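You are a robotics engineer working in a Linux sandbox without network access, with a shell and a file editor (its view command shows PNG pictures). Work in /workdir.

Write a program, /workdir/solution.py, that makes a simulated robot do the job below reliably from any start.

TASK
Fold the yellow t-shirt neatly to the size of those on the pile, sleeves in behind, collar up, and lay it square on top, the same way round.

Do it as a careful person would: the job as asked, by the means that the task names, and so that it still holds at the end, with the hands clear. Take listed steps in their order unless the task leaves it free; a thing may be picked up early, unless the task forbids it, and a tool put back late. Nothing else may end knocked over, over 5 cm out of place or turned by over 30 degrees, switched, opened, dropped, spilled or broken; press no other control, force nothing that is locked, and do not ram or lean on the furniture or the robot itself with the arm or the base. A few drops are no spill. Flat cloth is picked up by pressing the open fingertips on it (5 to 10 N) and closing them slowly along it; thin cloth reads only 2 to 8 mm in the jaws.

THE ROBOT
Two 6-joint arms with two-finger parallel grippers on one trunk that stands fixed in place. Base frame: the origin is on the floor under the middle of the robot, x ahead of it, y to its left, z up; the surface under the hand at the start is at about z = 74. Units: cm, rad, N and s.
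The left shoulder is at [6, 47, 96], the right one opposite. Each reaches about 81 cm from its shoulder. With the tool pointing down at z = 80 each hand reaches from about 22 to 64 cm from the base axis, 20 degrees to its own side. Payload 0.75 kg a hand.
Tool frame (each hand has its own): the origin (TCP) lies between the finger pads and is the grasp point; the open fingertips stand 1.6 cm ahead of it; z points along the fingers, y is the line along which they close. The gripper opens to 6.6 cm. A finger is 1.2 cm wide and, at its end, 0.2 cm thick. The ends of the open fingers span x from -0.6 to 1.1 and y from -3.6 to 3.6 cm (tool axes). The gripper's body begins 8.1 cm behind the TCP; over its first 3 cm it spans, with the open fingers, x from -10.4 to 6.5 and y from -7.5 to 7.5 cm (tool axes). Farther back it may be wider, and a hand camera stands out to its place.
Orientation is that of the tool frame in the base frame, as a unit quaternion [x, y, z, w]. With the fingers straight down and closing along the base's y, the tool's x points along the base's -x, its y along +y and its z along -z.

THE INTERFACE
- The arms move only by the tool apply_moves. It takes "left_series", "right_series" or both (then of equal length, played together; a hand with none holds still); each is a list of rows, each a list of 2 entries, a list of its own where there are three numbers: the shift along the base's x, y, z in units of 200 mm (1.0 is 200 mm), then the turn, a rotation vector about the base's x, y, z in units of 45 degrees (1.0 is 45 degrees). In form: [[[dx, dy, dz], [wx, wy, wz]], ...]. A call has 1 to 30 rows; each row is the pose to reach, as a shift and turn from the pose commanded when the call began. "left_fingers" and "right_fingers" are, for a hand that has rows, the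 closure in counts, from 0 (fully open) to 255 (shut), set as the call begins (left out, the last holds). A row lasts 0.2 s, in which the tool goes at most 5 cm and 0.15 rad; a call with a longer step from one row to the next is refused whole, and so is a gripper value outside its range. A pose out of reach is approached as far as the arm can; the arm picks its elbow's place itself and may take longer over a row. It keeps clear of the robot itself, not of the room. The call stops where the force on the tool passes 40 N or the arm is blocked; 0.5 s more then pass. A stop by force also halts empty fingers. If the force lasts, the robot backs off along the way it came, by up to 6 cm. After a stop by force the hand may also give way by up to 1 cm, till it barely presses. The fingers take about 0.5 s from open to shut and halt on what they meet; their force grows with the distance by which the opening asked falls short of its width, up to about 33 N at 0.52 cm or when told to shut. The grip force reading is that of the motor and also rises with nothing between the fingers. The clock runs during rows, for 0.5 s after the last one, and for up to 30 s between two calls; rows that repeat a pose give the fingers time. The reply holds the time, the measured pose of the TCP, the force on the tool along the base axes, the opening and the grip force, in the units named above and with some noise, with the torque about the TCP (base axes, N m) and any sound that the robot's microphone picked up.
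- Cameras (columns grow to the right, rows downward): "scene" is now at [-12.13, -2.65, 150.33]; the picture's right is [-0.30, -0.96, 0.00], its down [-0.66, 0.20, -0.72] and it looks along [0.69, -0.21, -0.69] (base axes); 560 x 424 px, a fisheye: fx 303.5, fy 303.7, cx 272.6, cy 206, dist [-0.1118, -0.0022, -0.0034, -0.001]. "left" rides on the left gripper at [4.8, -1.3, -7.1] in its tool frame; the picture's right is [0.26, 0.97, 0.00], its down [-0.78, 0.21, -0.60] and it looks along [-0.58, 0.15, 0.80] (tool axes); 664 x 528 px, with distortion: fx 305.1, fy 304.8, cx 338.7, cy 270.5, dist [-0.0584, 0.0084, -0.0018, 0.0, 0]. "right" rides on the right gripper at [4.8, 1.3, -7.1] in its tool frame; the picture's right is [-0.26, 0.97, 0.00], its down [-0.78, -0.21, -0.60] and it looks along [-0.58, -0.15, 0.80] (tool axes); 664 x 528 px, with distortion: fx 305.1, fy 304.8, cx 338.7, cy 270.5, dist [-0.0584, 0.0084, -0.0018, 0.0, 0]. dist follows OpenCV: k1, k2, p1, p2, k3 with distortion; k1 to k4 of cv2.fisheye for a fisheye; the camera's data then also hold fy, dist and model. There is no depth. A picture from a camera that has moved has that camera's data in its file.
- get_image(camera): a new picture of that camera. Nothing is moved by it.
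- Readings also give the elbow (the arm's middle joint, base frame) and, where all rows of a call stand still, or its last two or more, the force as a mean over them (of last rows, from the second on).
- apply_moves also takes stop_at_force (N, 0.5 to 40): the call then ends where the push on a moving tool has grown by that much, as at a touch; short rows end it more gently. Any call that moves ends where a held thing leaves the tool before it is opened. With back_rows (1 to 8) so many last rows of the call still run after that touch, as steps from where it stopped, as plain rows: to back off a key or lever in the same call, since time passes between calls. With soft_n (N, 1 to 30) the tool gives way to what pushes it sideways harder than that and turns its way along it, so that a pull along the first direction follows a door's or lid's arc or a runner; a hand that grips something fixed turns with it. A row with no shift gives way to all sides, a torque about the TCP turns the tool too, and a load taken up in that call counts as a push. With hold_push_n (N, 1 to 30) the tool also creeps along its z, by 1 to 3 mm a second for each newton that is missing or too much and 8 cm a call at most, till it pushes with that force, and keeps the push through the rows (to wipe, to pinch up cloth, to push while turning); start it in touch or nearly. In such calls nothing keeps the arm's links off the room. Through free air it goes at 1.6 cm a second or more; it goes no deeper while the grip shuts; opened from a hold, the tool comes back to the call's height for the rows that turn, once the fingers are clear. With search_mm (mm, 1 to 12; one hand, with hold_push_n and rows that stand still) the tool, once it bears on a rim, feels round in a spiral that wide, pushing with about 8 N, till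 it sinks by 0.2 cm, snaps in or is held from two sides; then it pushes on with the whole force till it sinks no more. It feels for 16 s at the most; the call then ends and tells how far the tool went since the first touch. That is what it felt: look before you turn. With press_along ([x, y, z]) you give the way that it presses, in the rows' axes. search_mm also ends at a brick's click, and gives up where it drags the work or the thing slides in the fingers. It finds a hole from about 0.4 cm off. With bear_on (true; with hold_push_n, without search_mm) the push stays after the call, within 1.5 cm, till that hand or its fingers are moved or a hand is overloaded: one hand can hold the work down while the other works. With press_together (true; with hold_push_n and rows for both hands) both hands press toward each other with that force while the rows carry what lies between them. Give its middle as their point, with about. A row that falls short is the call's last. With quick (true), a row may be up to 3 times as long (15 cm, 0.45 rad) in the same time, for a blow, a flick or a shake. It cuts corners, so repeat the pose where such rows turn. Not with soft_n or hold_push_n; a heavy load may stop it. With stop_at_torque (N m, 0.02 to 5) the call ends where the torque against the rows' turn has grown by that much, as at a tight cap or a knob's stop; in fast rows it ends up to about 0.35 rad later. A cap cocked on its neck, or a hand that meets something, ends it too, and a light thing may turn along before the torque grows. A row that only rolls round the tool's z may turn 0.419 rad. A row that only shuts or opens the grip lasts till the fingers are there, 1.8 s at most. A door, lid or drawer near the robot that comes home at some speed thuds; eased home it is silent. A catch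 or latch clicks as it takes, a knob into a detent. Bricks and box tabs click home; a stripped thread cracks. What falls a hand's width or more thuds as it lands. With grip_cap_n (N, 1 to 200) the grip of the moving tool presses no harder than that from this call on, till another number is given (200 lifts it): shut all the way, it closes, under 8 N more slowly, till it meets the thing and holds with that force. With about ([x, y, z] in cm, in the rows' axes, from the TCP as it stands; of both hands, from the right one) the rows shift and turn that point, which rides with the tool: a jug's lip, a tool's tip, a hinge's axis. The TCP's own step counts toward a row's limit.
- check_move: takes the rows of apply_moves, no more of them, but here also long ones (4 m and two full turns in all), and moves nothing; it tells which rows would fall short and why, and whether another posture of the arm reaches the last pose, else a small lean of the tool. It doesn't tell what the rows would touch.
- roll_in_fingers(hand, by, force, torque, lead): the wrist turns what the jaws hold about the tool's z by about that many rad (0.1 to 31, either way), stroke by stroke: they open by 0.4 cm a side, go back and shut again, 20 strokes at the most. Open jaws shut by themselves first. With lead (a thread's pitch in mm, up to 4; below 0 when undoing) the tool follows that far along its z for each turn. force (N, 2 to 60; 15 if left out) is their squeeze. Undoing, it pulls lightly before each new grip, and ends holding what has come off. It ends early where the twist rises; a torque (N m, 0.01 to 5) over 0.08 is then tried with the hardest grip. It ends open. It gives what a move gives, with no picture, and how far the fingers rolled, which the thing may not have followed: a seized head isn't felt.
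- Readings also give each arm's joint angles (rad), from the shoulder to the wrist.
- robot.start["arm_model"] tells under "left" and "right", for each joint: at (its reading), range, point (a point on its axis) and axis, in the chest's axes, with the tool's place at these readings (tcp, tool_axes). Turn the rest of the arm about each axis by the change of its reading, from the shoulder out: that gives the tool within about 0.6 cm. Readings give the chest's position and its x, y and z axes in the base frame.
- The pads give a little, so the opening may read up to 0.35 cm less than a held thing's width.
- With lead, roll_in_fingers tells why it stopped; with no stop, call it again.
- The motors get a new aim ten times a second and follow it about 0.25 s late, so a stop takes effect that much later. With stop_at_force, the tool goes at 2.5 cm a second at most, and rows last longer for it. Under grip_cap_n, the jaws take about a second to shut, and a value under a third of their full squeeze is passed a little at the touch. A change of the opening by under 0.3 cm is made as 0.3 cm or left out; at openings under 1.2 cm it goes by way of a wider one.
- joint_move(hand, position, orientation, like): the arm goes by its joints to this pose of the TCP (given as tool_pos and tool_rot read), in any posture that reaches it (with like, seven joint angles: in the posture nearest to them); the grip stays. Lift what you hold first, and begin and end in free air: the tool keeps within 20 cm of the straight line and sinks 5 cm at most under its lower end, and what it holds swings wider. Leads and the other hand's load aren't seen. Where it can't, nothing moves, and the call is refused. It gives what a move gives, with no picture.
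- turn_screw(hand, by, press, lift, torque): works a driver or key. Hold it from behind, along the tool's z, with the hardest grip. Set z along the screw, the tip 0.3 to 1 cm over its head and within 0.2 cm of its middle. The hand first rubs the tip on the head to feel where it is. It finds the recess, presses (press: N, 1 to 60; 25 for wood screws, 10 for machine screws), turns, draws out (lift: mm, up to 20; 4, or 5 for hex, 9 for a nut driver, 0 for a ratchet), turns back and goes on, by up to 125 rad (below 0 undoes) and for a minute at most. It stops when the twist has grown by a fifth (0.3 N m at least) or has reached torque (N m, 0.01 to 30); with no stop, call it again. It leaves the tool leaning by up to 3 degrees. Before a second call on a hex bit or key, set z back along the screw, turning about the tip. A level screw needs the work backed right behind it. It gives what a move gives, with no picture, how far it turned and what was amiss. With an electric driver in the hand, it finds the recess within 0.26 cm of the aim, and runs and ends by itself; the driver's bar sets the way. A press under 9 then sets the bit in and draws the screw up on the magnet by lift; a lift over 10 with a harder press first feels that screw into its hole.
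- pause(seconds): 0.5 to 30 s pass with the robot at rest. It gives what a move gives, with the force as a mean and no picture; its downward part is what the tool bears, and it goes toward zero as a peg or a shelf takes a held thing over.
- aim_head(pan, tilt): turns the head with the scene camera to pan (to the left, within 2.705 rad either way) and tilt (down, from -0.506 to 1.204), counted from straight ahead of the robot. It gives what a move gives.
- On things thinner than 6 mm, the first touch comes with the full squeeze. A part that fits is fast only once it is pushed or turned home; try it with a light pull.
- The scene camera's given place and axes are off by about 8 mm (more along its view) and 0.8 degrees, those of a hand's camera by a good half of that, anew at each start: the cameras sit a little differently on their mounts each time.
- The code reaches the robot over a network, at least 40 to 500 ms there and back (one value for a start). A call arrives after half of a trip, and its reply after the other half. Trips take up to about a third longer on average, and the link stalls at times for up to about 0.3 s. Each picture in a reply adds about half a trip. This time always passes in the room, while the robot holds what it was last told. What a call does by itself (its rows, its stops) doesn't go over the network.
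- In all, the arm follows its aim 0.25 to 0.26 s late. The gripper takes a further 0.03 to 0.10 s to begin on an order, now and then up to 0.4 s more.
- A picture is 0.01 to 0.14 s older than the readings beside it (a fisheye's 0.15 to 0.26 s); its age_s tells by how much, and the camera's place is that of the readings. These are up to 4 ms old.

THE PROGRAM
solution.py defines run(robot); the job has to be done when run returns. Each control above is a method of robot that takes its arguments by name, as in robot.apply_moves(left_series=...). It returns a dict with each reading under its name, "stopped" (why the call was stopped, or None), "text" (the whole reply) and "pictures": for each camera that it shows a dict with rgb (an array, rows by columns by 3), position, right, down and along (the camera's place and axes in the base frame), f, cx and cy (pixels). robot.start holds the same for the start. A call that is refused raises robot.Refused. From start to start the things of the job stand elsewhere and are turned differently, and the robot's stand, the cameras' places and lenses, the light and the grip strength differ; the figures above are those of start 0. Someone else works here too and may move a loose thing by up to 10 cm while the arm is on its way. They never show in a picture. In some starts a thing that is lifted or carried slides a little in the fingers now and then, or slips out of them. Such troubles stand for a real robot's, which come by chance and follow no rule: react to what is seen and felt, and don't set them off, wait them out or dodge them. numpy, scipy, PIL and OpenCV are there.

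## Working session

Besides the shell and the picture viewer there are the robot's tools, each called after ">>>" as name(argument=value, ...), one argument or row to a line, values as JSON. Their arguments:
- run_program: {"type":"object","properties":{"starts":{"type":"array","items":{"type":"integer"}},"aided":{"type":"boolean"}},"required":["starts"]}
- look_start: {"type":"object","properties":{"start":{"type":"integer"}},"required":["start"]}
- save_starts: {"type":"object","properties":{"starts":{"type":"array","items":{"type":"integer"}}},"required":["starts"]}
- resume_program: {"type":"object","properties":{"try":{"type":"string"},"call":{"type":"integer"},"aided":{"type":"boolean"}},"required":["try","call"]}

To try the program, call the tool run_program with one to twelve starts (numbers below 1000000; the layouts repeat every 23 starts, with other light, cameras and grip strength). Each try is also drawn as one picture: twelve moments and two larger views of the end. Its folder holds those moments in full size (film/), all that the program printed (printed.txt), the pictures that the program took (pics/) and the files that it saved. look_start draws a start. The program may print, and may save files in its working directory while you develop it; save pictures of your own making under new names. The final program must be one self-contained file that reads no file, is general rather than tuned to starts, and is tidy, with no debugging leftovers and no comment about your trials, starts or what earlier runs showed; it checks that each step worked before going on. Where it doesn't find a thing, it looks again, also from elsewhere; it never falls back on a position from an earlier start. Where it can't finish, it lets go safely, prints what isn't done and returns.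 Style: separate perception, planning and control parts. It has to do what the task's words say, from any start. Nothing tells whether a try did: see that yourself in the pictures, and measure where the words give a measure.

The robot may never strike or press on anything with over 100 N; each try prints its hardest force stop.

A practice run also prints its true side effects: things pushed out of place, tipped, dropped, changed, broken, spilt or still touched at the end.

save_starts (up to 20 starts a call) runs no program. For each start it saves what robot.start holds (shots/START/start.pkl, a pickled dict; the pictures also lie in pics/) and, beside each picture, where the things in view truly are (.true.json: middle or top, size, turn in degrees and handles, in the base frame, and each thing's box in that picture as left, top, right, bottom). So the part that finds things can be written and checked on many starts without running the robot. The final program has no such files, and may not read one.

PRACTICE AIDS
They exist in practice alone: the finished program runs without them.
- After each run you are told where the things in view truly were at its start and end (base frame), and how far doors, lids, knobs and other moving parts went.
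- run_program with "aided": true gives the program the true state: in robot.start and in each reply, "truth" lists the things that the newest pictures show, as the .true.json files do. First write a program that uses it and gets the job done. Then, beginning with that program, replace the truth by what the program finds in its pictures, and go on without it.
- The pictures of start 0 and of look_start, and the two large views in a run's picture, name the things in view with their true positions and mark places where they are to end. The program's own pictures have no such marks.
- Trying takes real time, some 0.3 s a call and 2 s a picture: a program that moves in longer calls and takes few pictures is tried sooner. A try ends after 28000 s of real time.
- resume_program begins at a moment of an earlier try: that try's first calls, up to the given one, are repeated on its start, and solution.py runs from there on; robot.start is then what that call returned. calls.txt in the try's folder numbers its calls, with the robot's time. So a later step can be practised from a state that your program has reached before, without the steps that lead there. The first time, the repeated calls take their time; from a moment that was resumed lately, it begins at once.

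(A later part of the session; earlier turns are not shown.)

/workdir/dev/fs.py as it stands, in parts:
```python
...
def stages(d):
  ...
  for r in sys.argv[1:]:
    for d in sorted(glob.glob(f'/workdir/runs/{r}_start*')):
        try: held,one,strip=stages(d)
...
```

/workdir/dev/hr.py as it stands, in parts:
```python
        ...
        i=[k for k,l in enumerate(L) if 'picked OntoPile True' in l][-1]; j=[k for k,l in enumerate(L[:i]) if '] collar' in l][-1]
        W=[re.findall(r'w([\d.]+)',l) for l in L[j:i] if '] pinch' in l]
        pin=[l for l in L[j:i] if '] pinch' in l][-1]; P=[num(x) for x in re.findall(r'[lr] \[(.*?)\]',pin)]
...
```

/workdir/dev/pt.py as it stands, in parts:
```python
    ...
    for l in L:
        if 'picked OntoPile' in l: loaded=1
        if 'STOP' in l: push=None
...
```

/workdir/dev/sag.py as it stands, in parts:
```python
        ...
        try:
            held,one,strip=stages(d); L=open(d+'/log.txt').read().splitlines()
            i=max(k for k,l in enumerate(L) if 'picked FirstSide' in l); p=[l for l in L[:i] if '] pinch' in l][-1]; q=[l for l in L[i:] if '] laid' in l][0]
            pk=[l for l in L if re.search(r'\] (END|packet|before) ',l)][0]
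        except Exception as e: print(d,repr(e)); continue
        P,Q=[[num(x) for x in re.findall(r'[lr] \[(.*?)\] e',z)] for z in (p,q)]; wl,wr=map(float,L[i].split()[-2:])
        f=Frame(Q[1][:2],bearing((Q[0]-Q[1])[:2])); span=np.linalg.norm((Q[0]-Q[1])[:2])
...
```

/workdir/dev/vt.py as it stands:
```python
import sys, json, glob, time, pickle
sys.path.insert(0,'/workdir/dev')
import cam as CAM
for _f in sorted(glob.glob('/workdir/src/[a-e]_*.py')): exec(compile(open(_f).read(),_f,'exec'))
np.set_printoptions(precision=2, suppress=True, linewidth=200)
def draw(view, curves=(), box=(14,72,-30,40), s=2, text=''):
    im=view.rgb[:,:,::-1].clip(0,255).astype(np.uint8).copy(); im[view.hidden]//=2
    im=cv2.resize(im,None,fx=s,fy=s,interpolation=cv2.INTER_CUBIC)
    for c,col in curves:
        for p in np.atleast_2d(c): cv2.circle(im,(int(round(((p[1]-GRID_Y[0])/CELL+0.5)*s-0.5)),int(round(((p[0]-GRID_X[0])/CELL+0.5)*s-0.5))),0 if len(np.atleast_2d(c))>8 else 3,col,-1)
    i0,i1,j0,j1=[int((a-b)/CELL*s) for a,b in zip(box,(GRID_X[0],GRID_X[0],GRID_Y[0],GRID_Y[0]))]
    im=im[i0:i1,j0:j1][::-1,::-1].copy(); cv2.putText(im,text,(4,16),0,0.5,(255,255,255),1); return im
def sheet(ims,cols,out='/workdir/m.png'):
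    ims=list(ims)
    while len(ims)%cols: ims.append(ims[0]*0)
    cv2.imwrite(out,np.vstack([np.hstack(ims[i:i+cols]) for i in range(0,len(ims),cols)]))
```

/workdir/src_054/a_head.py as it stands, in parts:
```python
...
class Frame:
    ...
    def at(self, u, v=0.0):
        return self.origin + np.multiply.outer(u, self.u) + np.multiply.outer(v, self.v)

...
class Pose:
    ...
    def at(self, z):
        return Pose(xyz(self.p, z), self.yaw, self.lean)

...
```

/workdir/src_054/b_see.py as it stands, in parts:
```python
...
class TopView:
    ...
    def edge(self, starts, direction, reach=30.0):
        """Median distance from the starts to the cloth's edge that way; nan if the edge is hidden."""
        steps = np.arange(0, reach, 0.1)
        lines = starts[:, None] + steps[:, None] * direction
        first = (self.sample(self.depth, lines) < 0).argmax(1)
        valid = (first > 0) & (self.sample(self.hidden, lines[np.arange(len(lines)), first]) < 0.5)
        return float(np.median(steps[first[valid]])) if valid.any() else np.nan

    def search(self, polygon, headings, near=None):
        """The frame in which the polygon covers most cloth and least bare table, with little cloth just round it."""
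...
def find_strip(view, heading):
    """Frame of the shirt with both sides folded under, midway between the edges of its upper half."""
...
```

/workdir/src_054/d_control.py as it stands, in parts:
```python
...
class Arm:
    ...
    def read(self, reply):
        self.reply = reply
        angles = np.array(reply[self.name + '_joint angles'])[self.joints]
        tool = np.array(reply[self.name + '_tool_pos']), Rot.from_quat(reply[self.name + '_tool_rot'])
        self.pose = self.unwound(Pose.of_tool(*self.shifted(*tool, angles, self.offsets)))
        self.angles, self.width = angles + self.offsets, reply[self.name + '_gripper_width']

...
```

View /workdir/m.png

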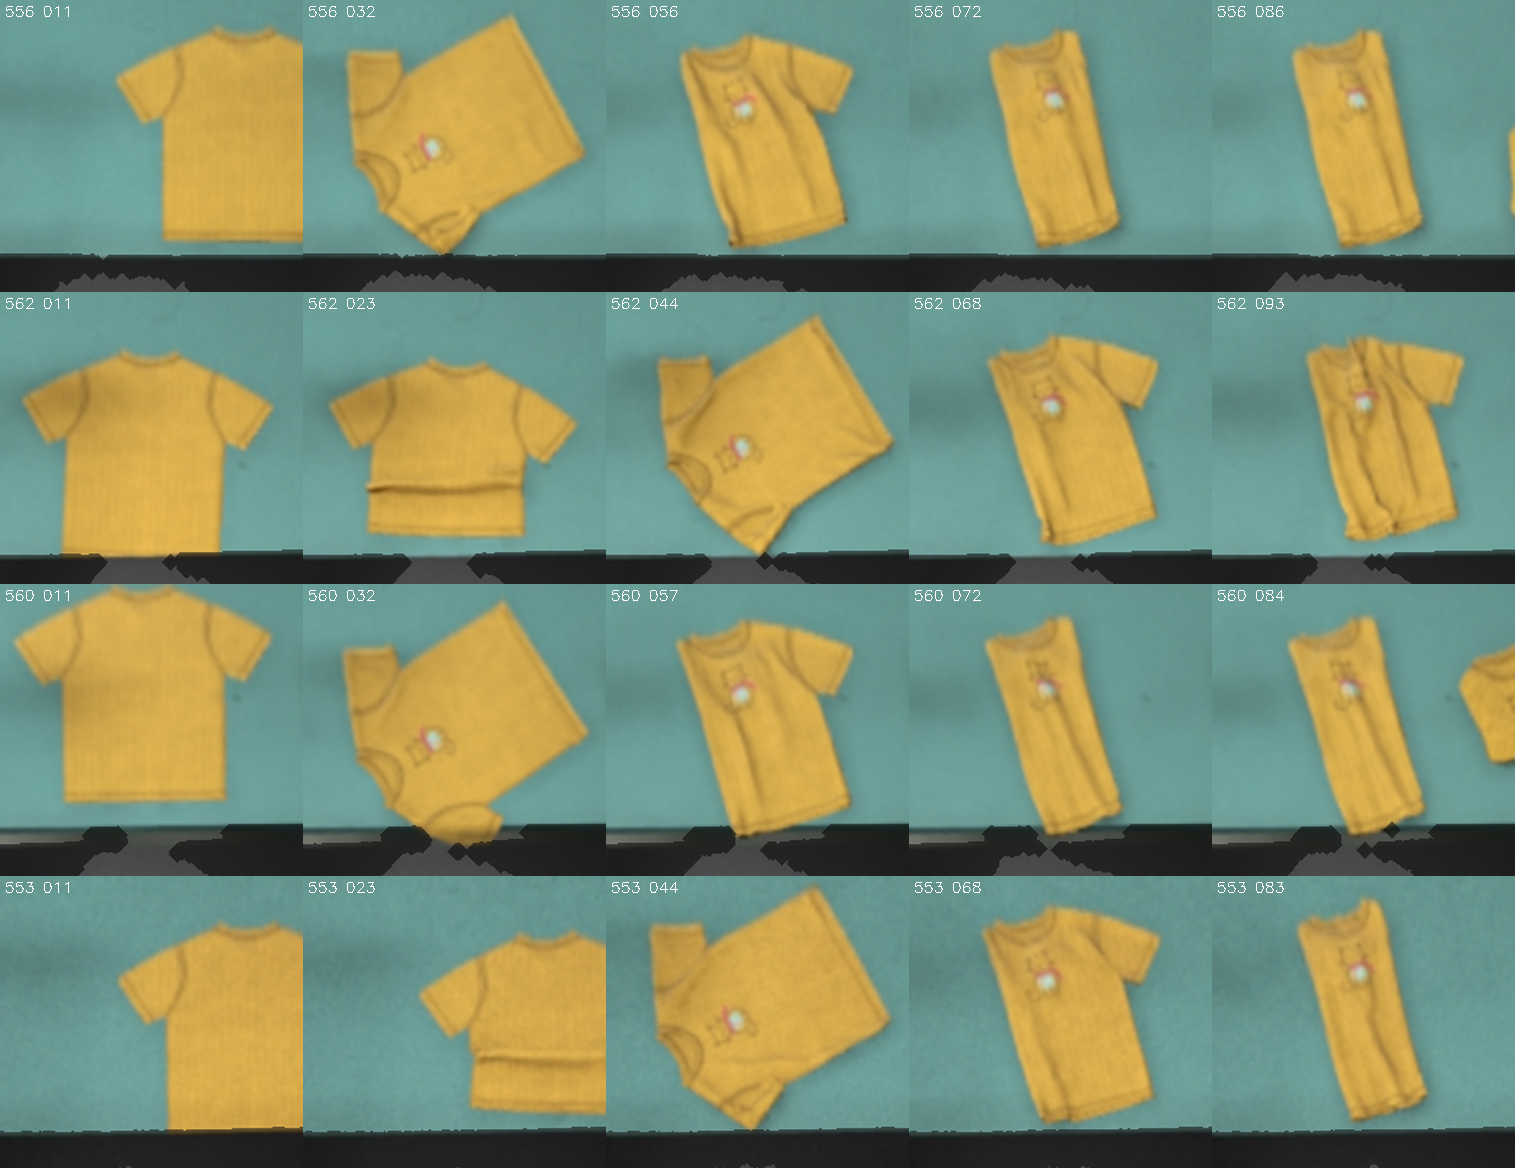

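```bash
cd /workdir; cat > dev/th.py <<'EOF'
import sys,re,glob,numpy as np
num=lambda s:np.array(list(map(float,s.split())))
R=[]
for d in sorted(glob.glob('/workdir/runs/0[345]*_start*')):
    try: L=open(d+'/log.txt').read().splitlines()
    except: continue
    I=[k for k,l in enumerate(L) if 'picked SecondSide' in l]; J=[k for k,l in enumerate(L) if 'picked FirstSide' in l]
    if not I or not J: continue
    seg=L[J[-1]+1:I[-1]+1]; P=[l for l in seg if '] pinch' in l]
    w=[[float(x) for x in re.findall(r' w([\d.]+)',l)] for l in P]; lean=re.findall(r' l(\d+) w',P[0])[0]
    laid=[l for l in L[I[-1]:] if '] laid' in l]; tips=[l for l in L[I[-1]:] if '] tips' in l]
    if not laid or not tips: continue
    R.append((w[0][0],d[14:17]+'/'+d.split('start')[1],lean,[x[0] for x in w],L[I[-1]].split()[-2],re.findall(r' w([\d.]+)',laid[0])[0],tips[0].split('tips')[1]))
for r in sorted(R)[:36]: print(*r[1:])
print(len(R),np.percentile([r[0] for r in R],[5,25,50,75,95]))
T=np.array([num(r[-1].strip()[1:-1]) for r in R if r[0]>0.38]); print(np.median(T,0),T.std(0))
EOF
python dev/th.py; cat > dev/wd.py <<'EOF'
from fs import *
import re
num=lambda s:np.array(list(map(float,s.split())))
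R=[]
for r in sys.argv[1:]:
    for d in sorted(glob.glob(f'/workdir/runs/{r}_start*')):
        try:
            held,one,strip=stages(d); L=open(d+'/log.txt').read().splitlines()
            i=max(k for k,l in enumerate(L) if 'picked OntoPile' in l); q=[l for l in L[i:] if '] laid' in l][0]; p=[l for l in L[:i] if '] pinch' in l][-1]
            pk=[l for l in L if re.search(r'\] (END|packet|before) ',l)][0]
        except Exception as e: continue
        g=find_strip(strip,15); w=sum(strip.edge(g.at(-19.3+np.linspace(-2,2,7)),s*g.v) for s in (1,-1))
        gg=lambda k:num(re.search(k+r' \[(.*?)\]',pk)[1]); sh=num([l for l in L[:i] if '] shirt' in l][-1].split('hem [')[1][:-1])
        P=[num(x) for x in re.findall(r'[lr] \[(.*?)\] e',p)]
        R.append([int(r),int(d.split('start')[1]),w,np.linalg.norm((P[0]-P[1])[:2]),*[10*float(x) for x in re.findall(r' w([\d.]+)',p)+re.findall(r' w([\d.]+)',q)],*sh[1::2],*gg('hem')[1::2]])
R=np.array(R); R=R[np.argsort(R[:,2])]
print('run start  w  apart  pinch l r  laid l r  strip hem L R  end hem L R')
for x in R: print('%2d %3d '%tuple(x[:2])+' '.join('%5.1f'%y for y in x[2:]))
y=R[:,-2]-R[:,-1]; print([round(np.corrcoef(y,R[:,k])[0,1],2) for k in range(2,10)])
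EOF
cd dev; python wd.py 053 052 048 047 046 045 2>/dev/null
```

```text
048/421 38 [0.3, 0.32, 0.39] 0.37 0.37  [ -6.4   1.4 -11.   -0.7]
052/517 40 [0.32, 0.41] 0.39 0.39  [-6.1 -2.1 -8.8 -3.2]
053/550 38 [0.32, 0.39] 0.39 0.39  [-7.3  2.4 -8.3 -3.4]
052/531 42 [0.33, 0.33, 0.47] 0.42 0.42  [-6.5  1.7 -9.4 -5.5]
048/415 40 [0.35] 0.35 0.35  [-6.3  1.9 -8.6 -2. ]
053/544 39 [0.35] 0.34 0.34  [-6.6  3.9 -9.4 -1.7]
048/418 40 [0.37] 0.37 0.37  [-7.2  4.5 -9.9 -2.5]
052/516 42 [0.37] 0.37 0.37  [-6.4  2.1 -7.6 -6.5]
053/559 38 [0.37] 0.34 0.34  [-5.9  4.1 -9.4 -2.7]
053/540 44 [0.39] 0.37 0.37  [-7.1  3.  -8.9 -1.4]
048/412 40 [0.4] 0.39 0.4  [-6.8  1.1 -8.9  1.7]
052/514 41 [0.41] 0.38 0.38  [-4.8  1.  -8.1 -7.3]
052/519 42 [0.41] 0.39 0.39  [-5.5  2.6 -9.  -0.6]
048/414 40 [0.42] 0.4 0.4  [ -6.9   2.9 -10.8  -1.7]
048/413 38 [0.43] 0.43 0.43  [-6.   1.9 -9.  -3.1]
052/532 40 [0.43] 0.43 0.43  [-6.3  2.9 -9.1  0.9]
052/502 38 [0.44] 0.4 0.4  [ -6.5   3.4 -10.4  -2.2]
052/534 42 [0.44] 0.41 0.44  [-5.1  0.6 -9.5 -0.8]
053/547 42 [0.44] 0.44 0.44  [-6.4  1.9 -9.9 -3.8]
048/417 40 [0.46] 0.43 0.43  [-7.9  1.7 -8.4 -3.9]
052/513 36 [0.46] 0.46 0.46  [-6.2  3.  -9.7 -1.8]
053/549 42 [0.46] 0.4 0.4  [-6.6  2.7 -7.7 -7.3]
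048/420 40 [0.47] 0.43 0.47  [-6.8  2.6 -9.  -1.6]
052/530 42 [0.47, 0.34] 0.34 0.34  [-8.7  3.  -9.2 -2.1]
048/401 42 [0.48] 0.44 0.44  [-6.9  1.6 -8.8  0.6]
053/546 44 [0.49] 0.46 0.47  [-6.9  3.1 -9.1 -1.3]
048/419 38 [0.5] 0.33 0.33  [-7.1  2.7 -9.  -2.3]
052/533 44 [0.51] 0.48 0.32  [ -7.7   3.1 -10.4   1.3]
053/541 38 [0.51] 0.48 0.48  [-6.8  1.4 -9.8 -0.5]
053/545 38 [0.52] 0.48 0.52  [-7.3  1.1 -8.8 -3.5]
053/543 38 [0.53] 0.48 0.48  [-7.2  1.5 -7.4 -6.1]
048/416 38 [0.55] 0.45 0.47  [-6.2  2.9 -9.2 -2.9]
052/503 38 [0.56] 0.34 0.35  [-6.6  1.4 -9.8 -3.2]
053/548 38 [0.56] 0.48 0.48  [-6.9  2.6 -8.6 -8.6]
053/542 34 [0.61] 0.37 0.37  [-6.6  2.1 -9.1 -5.4]
048/422 42 [0.68] 0.38 0.38  [ -7.    2.6 -10.7  -4.1]
36 [0.32   0.385  0.44   0.5025 0.5725]
[-6.8  2.6 -9.1 -2.2] [0.78338368 0.78275305 0.80805275 2.58955377]
run start  w  apart  pinch l r  laid l r  strip hem L R  end hem L R
53 548  13.6   5.2   5.8   6.0   5.6   5.6   1.3  -1.0   5.6  -6.0
53 549  14.0   5.5   8.2   8.2   7.3   7.3  -0.6  -1.7   2.4  -4.9
52 516  14.0   5.3   8.7   5.6   8.1   5.6   0.8  -0.5   3.8  -5.0
46 407  14.3   5.5   6.5   7.4   6.2   6.8   2.4   0.2   3.4  -4.9
53 559  14.4   5.5   5.8   8.8   4.8   4.1   2.3   0.6   5.1  -7.2
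53 540  14.5   5.4   6.0   5.7   5.5   5.5   2.9  -0.5   3.8  -5.7
48 416  14.5   5.3   6.6   6.2   6.4   6.0   2.3  -3.4   7.6  -5.6
53 544  14.6   5.3   5.7   5.7   5.6   5.6   1.8  -0.5   2.8  -4.8
48 420  14.8   5.1   6.6   6.6   6.2   5.9   3.1  -1.6   7.6  -5.5
46 405  14.8   5.5   8.0   8.0   4.7   7.0   1.9  -1.4   3.4  -4.6
52 530  14.8   5.5   6.3   5.0   4.9   5.0   2.4   0.5   5.8  -1.0
53 545  15.0   5.6   7.8   7.8   7.0   5.2   2.8   0.8   5.6  -2.7
52 531  15.0   4.8   5.7   5.0   5.5   4.7   2.4  -1.7   6.1  -5.2
53 543  15.1   5.7   8.1   6.2   4.8   5.1   3.4  -2.7   3.7  -5.5
53 547  15.2   5.4   5.4   6.1   5.1   5.4   3.8  -0.8   5.7  -4.3
52 513  15.2   5.3   5.9   6.3   5.9   4.9   1.4  -0.4   3.1  -5.5
46 410  15.2   5.5   5.8   5.5   5.5   5.5   4.1  -0.5   5.3  -6.5
52 533  15.3   5.5   5.8   7.0   5.4   6.7   2.4  -0.9   5.4  -5.5
53 550  15.3   5.3   5.7   6.0   5.7   5.7   2.1  -3.9   6.7  -3.7
46 409  15.3   5.8   6.3   5.3   5.3   4.9   0.0  -1.6   1.6  -4.0
48 417  15.3   5.0   5.1   5.1   5.1   5.1   2.8  -2.9   6.0 -10.2
53 542  15.4   5.8   4.9   8.0   4.2   4.2   5.5  -0.5   2.3  -8.3
52 503  15.5   5.5   5.9   5.9   5.6   5.6   2.1  -0.4   3.7  -4.3
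48 415  15.5   4.9   5.9   5.1   5.1   5.1   3.8  -4.2   9.2  -5.9
46 404  15.5   5.5   6.3   6.3   5.3   5.9   3.3  -1.4   2.5  -6.0
46 401  15.6   5.1   5.6   6.4   5.6   6.0   0.2   0.1   3.7  -3.4
46 403  15.6   5.4   7.3   6.2   6.5   5.9   2.5  -1.9   4.7  -4.9
52 532  15.6   5.6   5.9   5.5   5.5   5.5   2.6  -0.8   4.7  -4.3
48 419  15.6   5.4   8.1   5.0   4.7   4.6   3.1  -2.6   7.8  -5.0
52 517  15.6   5.6   6.4   6.0   6.0   5.7   2.4  -1.9   7.4  -4.8
53 541  15.8   5.3   8.6   5.4   5.1   5.4   3.0  -3.5   4.7  -4.4
53 546  15.8   5.2   6.1   6.1   5.9   5.9   2.7  -0.4   4.1  -3.6
46 402  15.8   5.5   8.2   9.0   7.4   7.8   0.3  -0.0   2.0  -3.9
48 401  15.8   5.6   8.4   6.4   7.2   6.0   1.8  -1.6   6.9  -4.8
52 519  15.8   5.4   6.3   5.7   6.0   5.5   4.0  -3.2   5.7  -6.1
52 502  15.8   5.4   6.8   6.4   6.4   6.4   5.0  -2.3   7.5  -5.3
46 406  15.9   5.4   6.5   8.2   6.0   7.7   2.1  -3.0   3.1  -3.6
48 412  16.0   5.4   5.7   5.6   5.6   5.4   2.6  -2.7   5.8  -6.2
48 422  16.0   5.8   6.9   5.8   6.8   5.7   3.4  -2.6   5.6  -7.0
48 418  16.0   5.5   5.5   5.5   5.3   5.5   5.2  -3.0   6.6  -7.5
46 408  16.1   5.4   7.4   5.1   7.0   5.1   1.3  -0.7   3.7  -3.1
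46 411  16.3   5.4   4.7   5.4   4.3   5.0   5.5  -2.0   8.0  -6.4
48 421  16.3   5.7   5.3   5.3   4.8   5.1   3.6  -3.6   7.2  -3.6
48 413  16.4   5.3   6.5   7.9   5.0   4.7   3.3  -1.4   5.4  -7.3
48 414  16.7   5.4   8.4   8.0   7.4   5.2   3.8  -3.1   6.4  -5.3
52 534  16.8   5.5   6.2   8.3   6.2   7.4   3.8  -1.9   6.2  -6.1
46 400  16.8   5.4   5.5   5.5   5.2   5.5   2.4  -1.7   5.5  -3.7
[np.float64(0.18), np.float64(-0.26), np.float64(-0.28), np.float64(-0.19), np.float64(-0.22), np.float64(-0.31), np.float64(0.63), np.float64(-0.51)]
```

```bash
cd /workdir && cat src/[a-e]_*.py | cmp - solution.py && echo same && cat src_054/[a-e]_*.py | cmp - solution.py && echo same054 && wc -l solution.py && ls
```

```text
same
same054
1127 solution.py
__pycache__
dev
m.png
m0.png
m1.png
m2.png
m3.png
pics
runs
shots
solution.py
src
src_028
src_032
src_034
src_036
src_037
src_041
src_048
src_049
src_052
src_053
src_054
start0
```

```bash
cd /workdir && sed -n 1,420p solution.py
```

```text
"""Folds a t-shirt that lies on its front and lays it on a pile of folded ones.

The shirt is turned face up by its hem. Each side is then pinched up along its
crease, so that side and sleeve hang free and are laid under; with the first
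side the shirt is also swung round to the pile's way. The strip is picked up
across its middle, which folds it in half, and laid on the pile. As that takes
both hands, the pile is slid into their reach first and back to its place last.

Lengths are in cm and angles in degrees, in the base frame.
"""
import itertools

import cv2
import numpy as np
from scipy import ndimage, optimize
from scipy.spatial.transform import Rotation as Rot

HANDS = ('left', 'right')
SIDE = {'left': 1, 'right': -1}
TABLE = 74.15
TIP = 1.6
OPEN = 6.6
DOWN = Rot.from_quat([0, 1, 0, 0])


class Trouble(Exception):
    """A step did not work."""


def unit(deg):
    return np.array([np.cos(np.radians(deg)), np.sin(np.radians(deg))])


def bearing(v):
    return np.degrees(np.arctan2(v[1], v[0]))


def wrap(deg):
    return (deg + 180) % 360 - 180


def xyz(xy, z):
    return np.array([xy[0], xy[1], z], float)


def both(value):
    return dict.fromkeys(HANDS, value)


class Frame:
    """Axes in the table's plane: u runs towards the collar, v to the left of it."""

    def __init__(self, origin, heading):
        self.origin, self.heading = np.array(origin, float), float(heading)
        self.u = unit(heading)
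        self.v = np.array([-self.u[1], self.u[0]])

    def at(self, u, v=0.0):
        return self.origin + np.multiply.outer(u, self.u) + np.multiply.outer(v, self.v)

    def local(self, points):
        return (np.asarray(points) - self.origin) @ np.array([self.u, self.v]).T

    def moved(self, u=0.0, v=0.0, turn=0.0):
        return Frame(self.at(u, v), self.heading + turn)

    def offset(self, other):
        """The u, v and turn that lead to the other frame."""
        return np.r_[self.local(other.origin), wrap(other.heading - self.heading)]


class Pose:
    """The point between the fingertips. The fingers close along unit(yaw + 90) and point down, tilted towards lean."""

    def __init__(self, p, yaw, lean=(0, 0)):
        self.p, self.yaw, self.lean = np.array(p, float), float(yaw), np.array(lean, float)
        tilt = np.hypot(*self.lean) + 1e-9
        self.along = xyz(np.sin(np.radians(tilt)) * self.lean / tilt, -np.cos(np.radians(tilt)))
        self.tcp = self.p - TIP * self.along

    @staticmethod
    def lean_towards(way):
        return np.degrees(np.arctan2(np.hypot(way[0], way[1]), -way[2])) * unit(bearing(way))

    @classmethod
    def of_tool(cls, tcp, rotation):
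        along = rotation.apply([0, 0, 1])
        unturned = cls(tcp + TIP * along, 0, cls.lean_towards(along))
        return cls(unturned.p, -np.degrees((unturned.rotation.inv() * rotation).as_rotvec()[2]), unturned.lean)

    @property
    def rotation(self):
        return Rot.from_rotvec(np.radians([self.lean[1], -self.lean[0], 0])) * Rot.from_rotvec([0, 0, np.radians(self.yaw)]) * DOWN

    def moved(self, xy=(0, 0), z=0.0):
        return Pose(self.p + xyz(xy, z), self.yaw, self.lean)

    def at(self, z):
        return Pose(xyz(self.p, z), self.yaw, self.lean)

    def toward(self, other, share):
        return Pose(*(a + (b - a) * share for a, b in ((self.p, other.p), (self.yaw, other.yaw), (self.lean, other.lean))))


# ---------------------------------------------------------------- perception

# Half of the shirt's outline as (u, v), from the hem to the nape; u = 0 joins the collar's tips.
PATTERN = np.array([(-39.2, 0), (-39.2, 15), (-16.6, 15), (-17.4, 19), (-9.1, 23.8), (-2.7, 11.6), (0, 4.8), (-0.9, 2.8), (-1.2, 0)])
LENGTH, HALF_WIDTH = -PATTERN[0, 0], PATTERN[1, 1]
FACE_UP_LENGTH = LENGTH - 0.7
# On the shirt's front: the white part of the print, and half of the dark seam below the collar's band.
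PRINT = np.array([-13.8, -0.3])
NECKLINE = np.array([(-6.2, 0), (-5.9, 1.4), (-5.1, 2.9), (-3.8, 4.2), (-2.2, 5.2)])
# Half of a folded shirt's outline, about its middle.
FOLDED = np.array([(-10.4, 0), (-10.1, 4.5), (-9, 7.6), (-7, 8.4), (7, 8.7), (8.9, 4.6), (8.6, 0)])
PILE_SIZE, PILE_HEIGHT = np.array([19.9, 18.0]), 4.0
# The creases' distance from the middle line, and the half fold's from the collar. The hem's half is narrower, to lie
# hidden, and most so on the right (-1), where no sleeve holds the side in when the shirt hangs.
CREASE_AT_COLLAR, CREASE_AT_HEM, HALF_FOLD = 8.4, {1: 7.7, -1: 6.8}, 19.3
TABLE_COLOUR = np.float32([71, 105, 101])       # pictures are balanced to this
CELL = 0.25
GRID_X, GRID_Y = np.arange(14, 80, CELL), np.arange(-68, 50, CELL)


def outline_of(half, spacing=0.5):
    """Evenly spaced points round a symmetric shape."""
    corners = np.vstack([half, half[::-1] * [1, -1]])
    return np.vstack([np.linspace(a, b, int(np.linalg.norm(b - a) / spacing), endpoint=False) for a, b in zip(corners, corners[1:])])


def least_squares(misfit, start, step, **options):
    """Fit with wide central differences, which ride over the grain of a picture."""
    def slopes(x):
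        return np.array([(misfit(x + d) - misfit(x - d)) / (2 * step) for d in step * np.eye(len(x))]).T
    return optimize.least_squares(misfit, start, jac=slopes, ftol=1e-4, xtol=1e-4, **options)


class Camera:
    """A picture, with a correction of the camera's place (cm) and turn (a rotation vector), both in its own axes."""

    def __init__(self, picture, correction=np.zeros(6)):
        axes = np.array([picture[k] for k in ('right', 'down', 'along')])
        self.picture = picture
        self.place = np.array(picture['position']) + correction[:3] @ axes
        self.axes = Rot.from_rotvec(correction[3:] @ axes).apply(axes)

    def pixel(self, points):
        p, k = self.picture, self.picture['dist']
        x, y, z = np.moveaxis((points - self.place) @ self.axes.T, -1, 0)
        r = np.hypot(x, y) + 1e-9
        if p['model'] == 'fisheye':
            t = np.arctan2(r, z)
            t = t * (1 + k[0] * t ** 2 + k[1] * t ** 4 + k[2] * t ** 6 + k[3] * t ** 8)
        else:
            t = r / np.maximum(z, r / 2)
            t = t * (1 + k[0] * t ** 2 + k[1] * t ** 4 + k[4] * t ** 6)
        return np.stack([p['f'] * x / r * t + p['cx'], p['fy'] * y / r * t + p['cy']], -1)

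    def colours(self, pixels):
        pixels = pixels.astype(np.float32)
        return cv2.remap(self.picture['rgb'].astype(np.float32), pixels[..., 0], pixels[..., 1], cv2.INTER_LINEAR)


def find_fingertip(camera, pose):
    """The pixel at which the dark, shut fingers end, or None."""
    tip, root = camera.pixel(np.array([pose.p, pose.p - 3 * pose.along]))
    axes = Frame(tip, bearing(tip - root))
    u, v = np.meshgrid(np.arange(-22, 20, 0.25), np.arange(-22, 22, 0.25), indexing='ij')
    light = cv2.GaussianBlur(camera.colours(axes.at(u, v)).max(-1), (0, 0), 2)
    black, ground = np.percentile(light, 2), np.percentile(light[u > 8], 20)
    labels, count = ndimage.label(ndimage.binary_opening(light < 0.75 * black + 0.25 * ground, iterations=3))
    if not count or black > 0.6 * ground:
        return None
    core = labels == 1 + np.bincount(labels[labels > 0] - 1).argmax()
    distance = ndimage.distance_transform_edt(~core) * 0.25
    ground = np.median(light[(u > u[core].max() - 1) & (np.abs(distance - 3) < 0.5)])
    finger = core | (distance < 2.5) & (light < (black + ground) / 2)
    end = u[finger].max()
    return axes.at(end, v[finger & (u > end - 3)].mean()) if end < u.max() - 3 else None


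def fit_calibration(sightings, upright):
    """The camera's correction and each arm's joint offsets, from where the fingertips were seen.

    A sighting is (hand, picture, the tip's place as read, its shift for each joint, pixel). With the hand
    upright the offsets hardly move the tip; upright gives each hand's shift for each joint there.
    """
    spread = np.r_[0.4, 0.7, 0.95, np.radians([0.45, 0.45, 0.45]), np.radians([2, 1.2, 1.2, 4, 1.5, 1] * 2)]

    def unpack(x):
        x = x * spread
        return x[:6], {'left': x[6:12], 'right': x[12:]}

    def misses(x):
        correction, offsets = unpack(x)
        return np.array([Camera(picture, correction).pixel(tip + shifts @ offsets[hand]) - pixel for hand, picture, tip, shifts, pixel in sightings])

    def misfit(x):
        return np.r_[misses(x).ravel() / 0.6, np.ravel([upright[h] @ offsets for h, offsets in unpack(x)[1].items()]) / 0.3, x]

    if len(sightings) < 5:
        raise Trouble('the camera does not show the fingertips')
    x = least_squares(misfit, np.zeros(18), 0.05, loss='soft_l1', f_scale=2).x
    if np.median(np.linalg.norm(misses(x), axis=1)) > 2:
        raise Trouble('the camera does not show the fingertips where they should be')
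    return unpack(x)


class TopView:
    """What a picture shows in the plane at height z: yellow cloth, and where the robot hides the view."""

    def __init__(self, camera, z=TABLE + 0.4):
        self.camera, self.z = camera, z
        self.xy = np.stack(np.meshgrid(GRID_X, GRID_Y, indexing='ij'), -1)
        pixels = camera.pixel(np.dstack([self.xy, np.full(self.xy.shape[:2], z)]))
        rgb = cv2.GaussianBlur(camera.colours(pixels), (0, 0), 0.8)
        table = rgb[..., 1] > 1.12 * rgb[..., 0] + 5
        if not table.any():
            raise Trouble('the table is not in view')
        self.rgb = rgb * (TABLE_COLOUR / np.median(rgb[table], axis=0))
        warmth, light = self.rgb[..., 0] - self.rgb[..., 2], self.rgb.sum(-1) + 1
        yellow = warmth > 0.2 * light + 10
        if yellow.sum() * CELL ** 2 < 50:
            raise Trouble('no yellow cloth is in view')
        yellow = warmth > (np.median(warmth[yellow]) + np.median(warmth[table])) / 2
        self.cloth = cloth = ndimage.binary_fill_holes(ndimage.binary_opening(yellow, iterations=2))
        dark = ~cloth & (light < 0.55 * TABLE_COLOUR.sum()) & (warmth > -0.07 * light)
        self.hidden = ndimage.binary_dilation(ndimage.binary_opening(dark, iterations=2), iterations=4)
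        inside, outside = (cv2.distanceTransform(np.uint8(mask), cv2.DIST_L2, cv2.DIST_MASK_PRECISE) for mask in (cloth, ~cloth))
        self.depth = cv2.GaussianBlur(np.where(cloth, inside - 0.5, 0.5 - outside) * CELL, (0, 0), 1)

    def sample(self, field, points):
        cells = np.moveaxis((points - [GRID_X[0], GRID_Y[0]]) / CELL, -1, 0)
        return ndimage.map_coordinates(field, cells, output=float, order=1, mode='nearest')

    def new_cloth(self, earlier):
        """The area (cm2) of cloth that lies where the earlier view showed bare table."""
        return np.sum(self.cloth & (earlier.depth < -1) & ~earlier.hidden) * CELL ** 2

    def print_near(self, about):
        """The middle of the print's white part."""
        near = (np.linalg.norm(self.xy - about, axis=-1) < 11) & (self.depth > 1.5)
        paleness = cv2.GaussianBlur(self.rgb[..., 2] / (self.rgb[..., 0] + 1), (0, 0), 1.5)
        if not near.any() or paleness[near].max() < 1.4 * np.median(paleness[near]):
            raise Trouble('the shirt does not lie face up')
        return self.xy[near & (paleness > (np.median(paleness[near]) + paleness[near].max()) / 2)].mean(0)

    def fit(self, frame, outline):
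        """The frame moved so that the outline lies on the cloth's edge, and the share of it that does."""
        for reach in (2.0, 0.5):
            seen = outline[self.sample(self.hidden, frame.at(*outline.T)) < 0.5]
            if len(seen) < 0.3 * len(outline):
                return frame, 0.0

            def misfit(x):
                return np.r_[self.sample(self.depth, frame.moved(*x).at(*seen.T)), 0.05 * x]

            frame = frame.moved(*least_squares(misfit, np.zeros(3), 0.1, loss='cauchy', f_scale=reach).x)
        return frame, np.mean(np.abs(self.sample(self.depth, frame.at(*seen.T))) < 0.8)

    def edge(self, starts, direction, reach=30.0):
        """Median distance from the starts to the cloth's edge that way; nan if the edge is hidden."""
        steps = np.arange(0, reach, 0.1)
        lines = starts[:, None] + steps[:, None] * direction
        first = (self.sample(self.depth, lines) < 0).argmax(1)
        valid = (first > 0) & (self.sample(self.hidden, lines[np.arange(len(lines)), first]) < 0.5)
        return float(np.median(steps[first[valid]])) if valid.any() else np.nan

    def search(self, polygon, headings, near=None):
        """The frame in which the polygon covers most cloth and least bare table, with little cloth just round it."""
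        votes = np.where(self.cloth, 1, np.where(self.hidden, 0, -1))[::4, ::4].astype(np.float32)
        middle = (polygon.max(0) + polygon.min(0)) / 2
        size, best = int(np.linalg.norm(polygon - middle, axis=1).max()) + 3, (-np.inf, None)
        for heading in headings:
            stamp = np.zeros((2 * size + 1, 2 * size + 1), np.float32)
            cv2.fillPoly(stamp, [np.int32(np.round(Frame((size, size), heading).at(*(polygon - middle).T)[:, ::-1]))], 1)
            stamp = 2 * stamp - cv2.dilate(stamp, np.ones((5, 5)))
            score = cv2.filter2D(votes, -1, stamp, borderType=cv2.BORDER_CONSTANT) / np.abs(stamp).sum()
            if near is not None:
                score[np.linalg.norm(self.xy[::4, ::4] - near, axis=-1) > 14] = -1
            i, j = np.unravel_index(score.argmax(), score.shape)
            if score[i, j] > best[0]:
                best = (score[i, j], Frame(self.xy[4 * i, 4 * j], heading).moved(*-middle))
        return best[1]


def find_shirt(view, headings, creases=(), length=LENGTH):
    """Frame of a shirt of this length whose sides (1 left, -1 right) are folded under at these creases."""
    outline = outline_of(PATTERN)
    shape = np.maximum(outline, [-length, -np.inf])
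    for side in creases:
        shape[:, 1] = side * np.minimum(side * shape[:, 1], np.interp(shape[:, 0], [-LENGTH, 0], [CREASE_AT_HEM[side] + 0.3, CREASE_AT_COLLAR + 0.3]))
    sleeves = (np.abs(shape[:, 1]) > 11) & (shape[:, 0] > -19)
    frame, share = view.fit(view.search(shape, headings), shape[~sleeves] if length < LENGTH and not creases else shape)
    if share < 0.4:
        raise Trouble('the shirt does not lie as it should')
    return frame


def find_face_up(view, heading, creases=()):
    return find_shirt(view, heading + np.arange(-30, 31, 6), creases, FACE_UP_LENGTH)


def check_folded_under(view, shirt, side):
    """Makes sure that the table is bare where that side and its sleeve would lie if they were not folded under."""
    u, v = np.meshgrid(np.arange(-36, -3), np.arange(12, 17))
    if np.mean(view.sample(view.depth, shirt.at(u, side * v)) > 0) > 0.15:
        raise Trouble('a side or sleeve is not folded under')


def find_collar(view, shirt, slack=2.4):
    """The frame of a face-up shirt, made true at the collar by the print and, where they show, the neckline and the nape.

    Wrinkles may bring the collar nearer to the print by the slack.
    """
    spot = view.print_near(shirt.at(*PRINT))
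    seam, nape = np.vstack([NECKLINE[:0:-1] * [1, -1], NECKLINE]), outline_of(PATTERN)
    chest = seam + 1.1 * (seam - [0.5, 0]) / np.linalg.norm(seam - [0.5, 0], axis=1)[:, None]
    nape = nape[nape[:, 0] > -1.3]
    frames = [Frame(spot, shirt.heading + swing).moved(more - PRINT[0] - 3, -PRINT[1], turn).moved(3)
              for swing in np.arange(-33, 34, 1.0) for more in np.arange(-slack, 1.3, 0.3) for turn in (-7, 0, 7)]
    points = np.array([frame.at(*np.vstack([seam, chest, nape]).T) for frame in frames])
    light, depth = view.sample(view.rgb[..., 0], points[:, :2 * len(seam)]) + 1, view.sample(view.depth, points)
    contrast = (np.clip(1 - light[:, :len(seam)] / light[:, len(seam):], -0.1, 0.13) * (depth[:, :len(seam)] > 0.4)).mean(1)
    miss = np.minimum(np.abs(depth[:, 2 * len(seam):]), 1.2).mean(1)
    best = np.argmax(contrast - 0.08 * miss)
    return frames[best] if contrast[best] > 0.03 else Frame(spot, shirt.heading).moved(*-PRINT)


def shoulder_droop(view, collar, side):
    """How far the edge of a side's shoulder falls short of where it lies on a smooth shirt."""
    return max(0.0, -view.sample(view.depth, collar.at(np.array([-1.3, -2, -2.6]), side * np.array([8, 9.8, 11.4]))).mean())


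def left_shoulder_is_smooth(view, heading):
    try:
        return shoulder_droop(view, find_collar(view, find_face_up(view, heading)), 1) < 1
    except Trouble:
        return False


def lies_flat_beside(view, hem_end, collar_end):
    """Whether a shirt that is held by its left crease lies at its full width to the right of it, and nothing to the left."""
    u, v = Frame(hem_end, bearing(collar_end - hem_end)).local(view.xy[view.cloth]).T
    beyond = (u > 0) & (u < np.linalg.norm(collar_end - hem_end)) & (v > 2.5) & (v < 8)
    return beyond.sum() * CELL ** 2 < 3 and np.any((np.abs(u - 1) < 5) & (v < -18) & (v > -24))


def edge_near(view, starts, direction, expected, leeway=4.0):
    """How far the cloth reaches from the starts that way; what is expected if its edge is hidden or astray."""
    distance = view.edge(starts, direction)
    return distance if abs(distance - expected) < leeway else expected


def find_hem_corner(view, shirt, side, inside, length):
    """The shirt's axes at a corner of the hem, true at this distance inside the side's edge."""
    def hem_at(v):
        return -20 - edge_near(view, shirt.at(-20, side * (v - inside) + np.linspace(-1.2, 1.2, 5)), -shirt.u, length - 20, 14)

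    v = edge_near(view, shirt.at(hem_at(HALF_WIDTH - 1) + np.linspace(3, 7, 5)), side * shirt.v, HALF_WIDTH, 3)
    return shirt.moved(hem_at(v), side * v)


def find_strip(view, heading):
    """Frame of the shirt with both sides folded under, midway between the edges of its upper half."""
    strip = find_face_up(view, heading, (1, -1))
    for _ in range(2):
        ends = [edge_near(view, strip.at(-12, side * np.linspace(4, 5.6, 5)), strip.u, 12, 7) for side in (1, -1)]
        strip, middles = strip.moved(np.mean(ends) - 11.7), []
        for u in (-5, -HALF_FOLD):
            left, right = (edge_near(view, strip.at(u + np.linspace(-2, 2, 7)), side * strip.v, CREASE_AT_COLLAR) for side in (1, -1))
            middles.append(strip.at(u, (left - right) / 2))
        strip = Frame(middles[1], bearing(middles[0] - middles[1])).moved(HALF_FOLD)
    return strip


def find_pile(view, outline, near=None):
    """Frame of the pile. Without a last known one, its collar is at the end away from the print."""
    if near is not None:
        frame, share = view.fit(view.search(outline, near.heading + np.arange(-18, 19, 6), near.origin), outline)
    else:
        frame = view.search(outline, range(0, 180, 6))
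        marks = (np.abs(frame.local(view.xy)).max(-1) < 7) & view.cloth
        if marks.sum() * CELL ** 2 < 100:
            raise Trouble('the pile is not in view')
        paleness = view.rgb[..., 2][marks] / view.rgb[..., 0][marks]
        way = bearing(frame.origin - view.xy[marks][paleness > np.percentile(paleness, 98)].mean(0))
        frame, share = view.fit(Frame(frame.origin, wrap(frame.heading + 90 * np.round(wrap(way - frame.heading) / 90))), outline)
    if share < 0.5:
        raise Trouble('the pile is not in view')
    return frame


def outline_about(view, frame):
    """The outline of the cloth round the frame's origin, in that frame."""
    ways = np.array([unit(angle) for angle in range(0, 360, 3)])
    outline = ways * [[view.edge(frame.origin[None], frame.at(*way) - frame.origin)] for way in ways]
    seen = ~np.isnan(outline[:, 0])
    if seen.mean() < 0.4:
        raise Trouble('the pile is not in view')
    return outline[seen]


def check_on_pile(view, pile):
    """Makes sure, in a view from just above, that the shirt keeps to the pile's size and shows its front in the middle, collar first."""
    pile = find_pile(view, outline_of(FOLDED), pile)
    if np.max(np.ptp(outline_about(view, pile), axis=0) - PILE_SIZE) > 3.5:
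        raise Trouble('the shirt juts out over the pile')
    expected = pile.at(*PRINT + [PILE_SIZE[0] / 2 + 0.6, 0])
    if np.linalg.norm(view.print_near(expected) - expected) > 3:
        raise Trouble('the shirt lies askew on the pile')


# ---------------------------------------------------------------- planning

MOUNT_EDGE, MOUNT_TOP = 17.4, 83.3      # the plate that carries the arms


def tour_for_calibration():
    """Pairs of poses that show the shut fingers' ends, from nearly upright to nearly level."""
```

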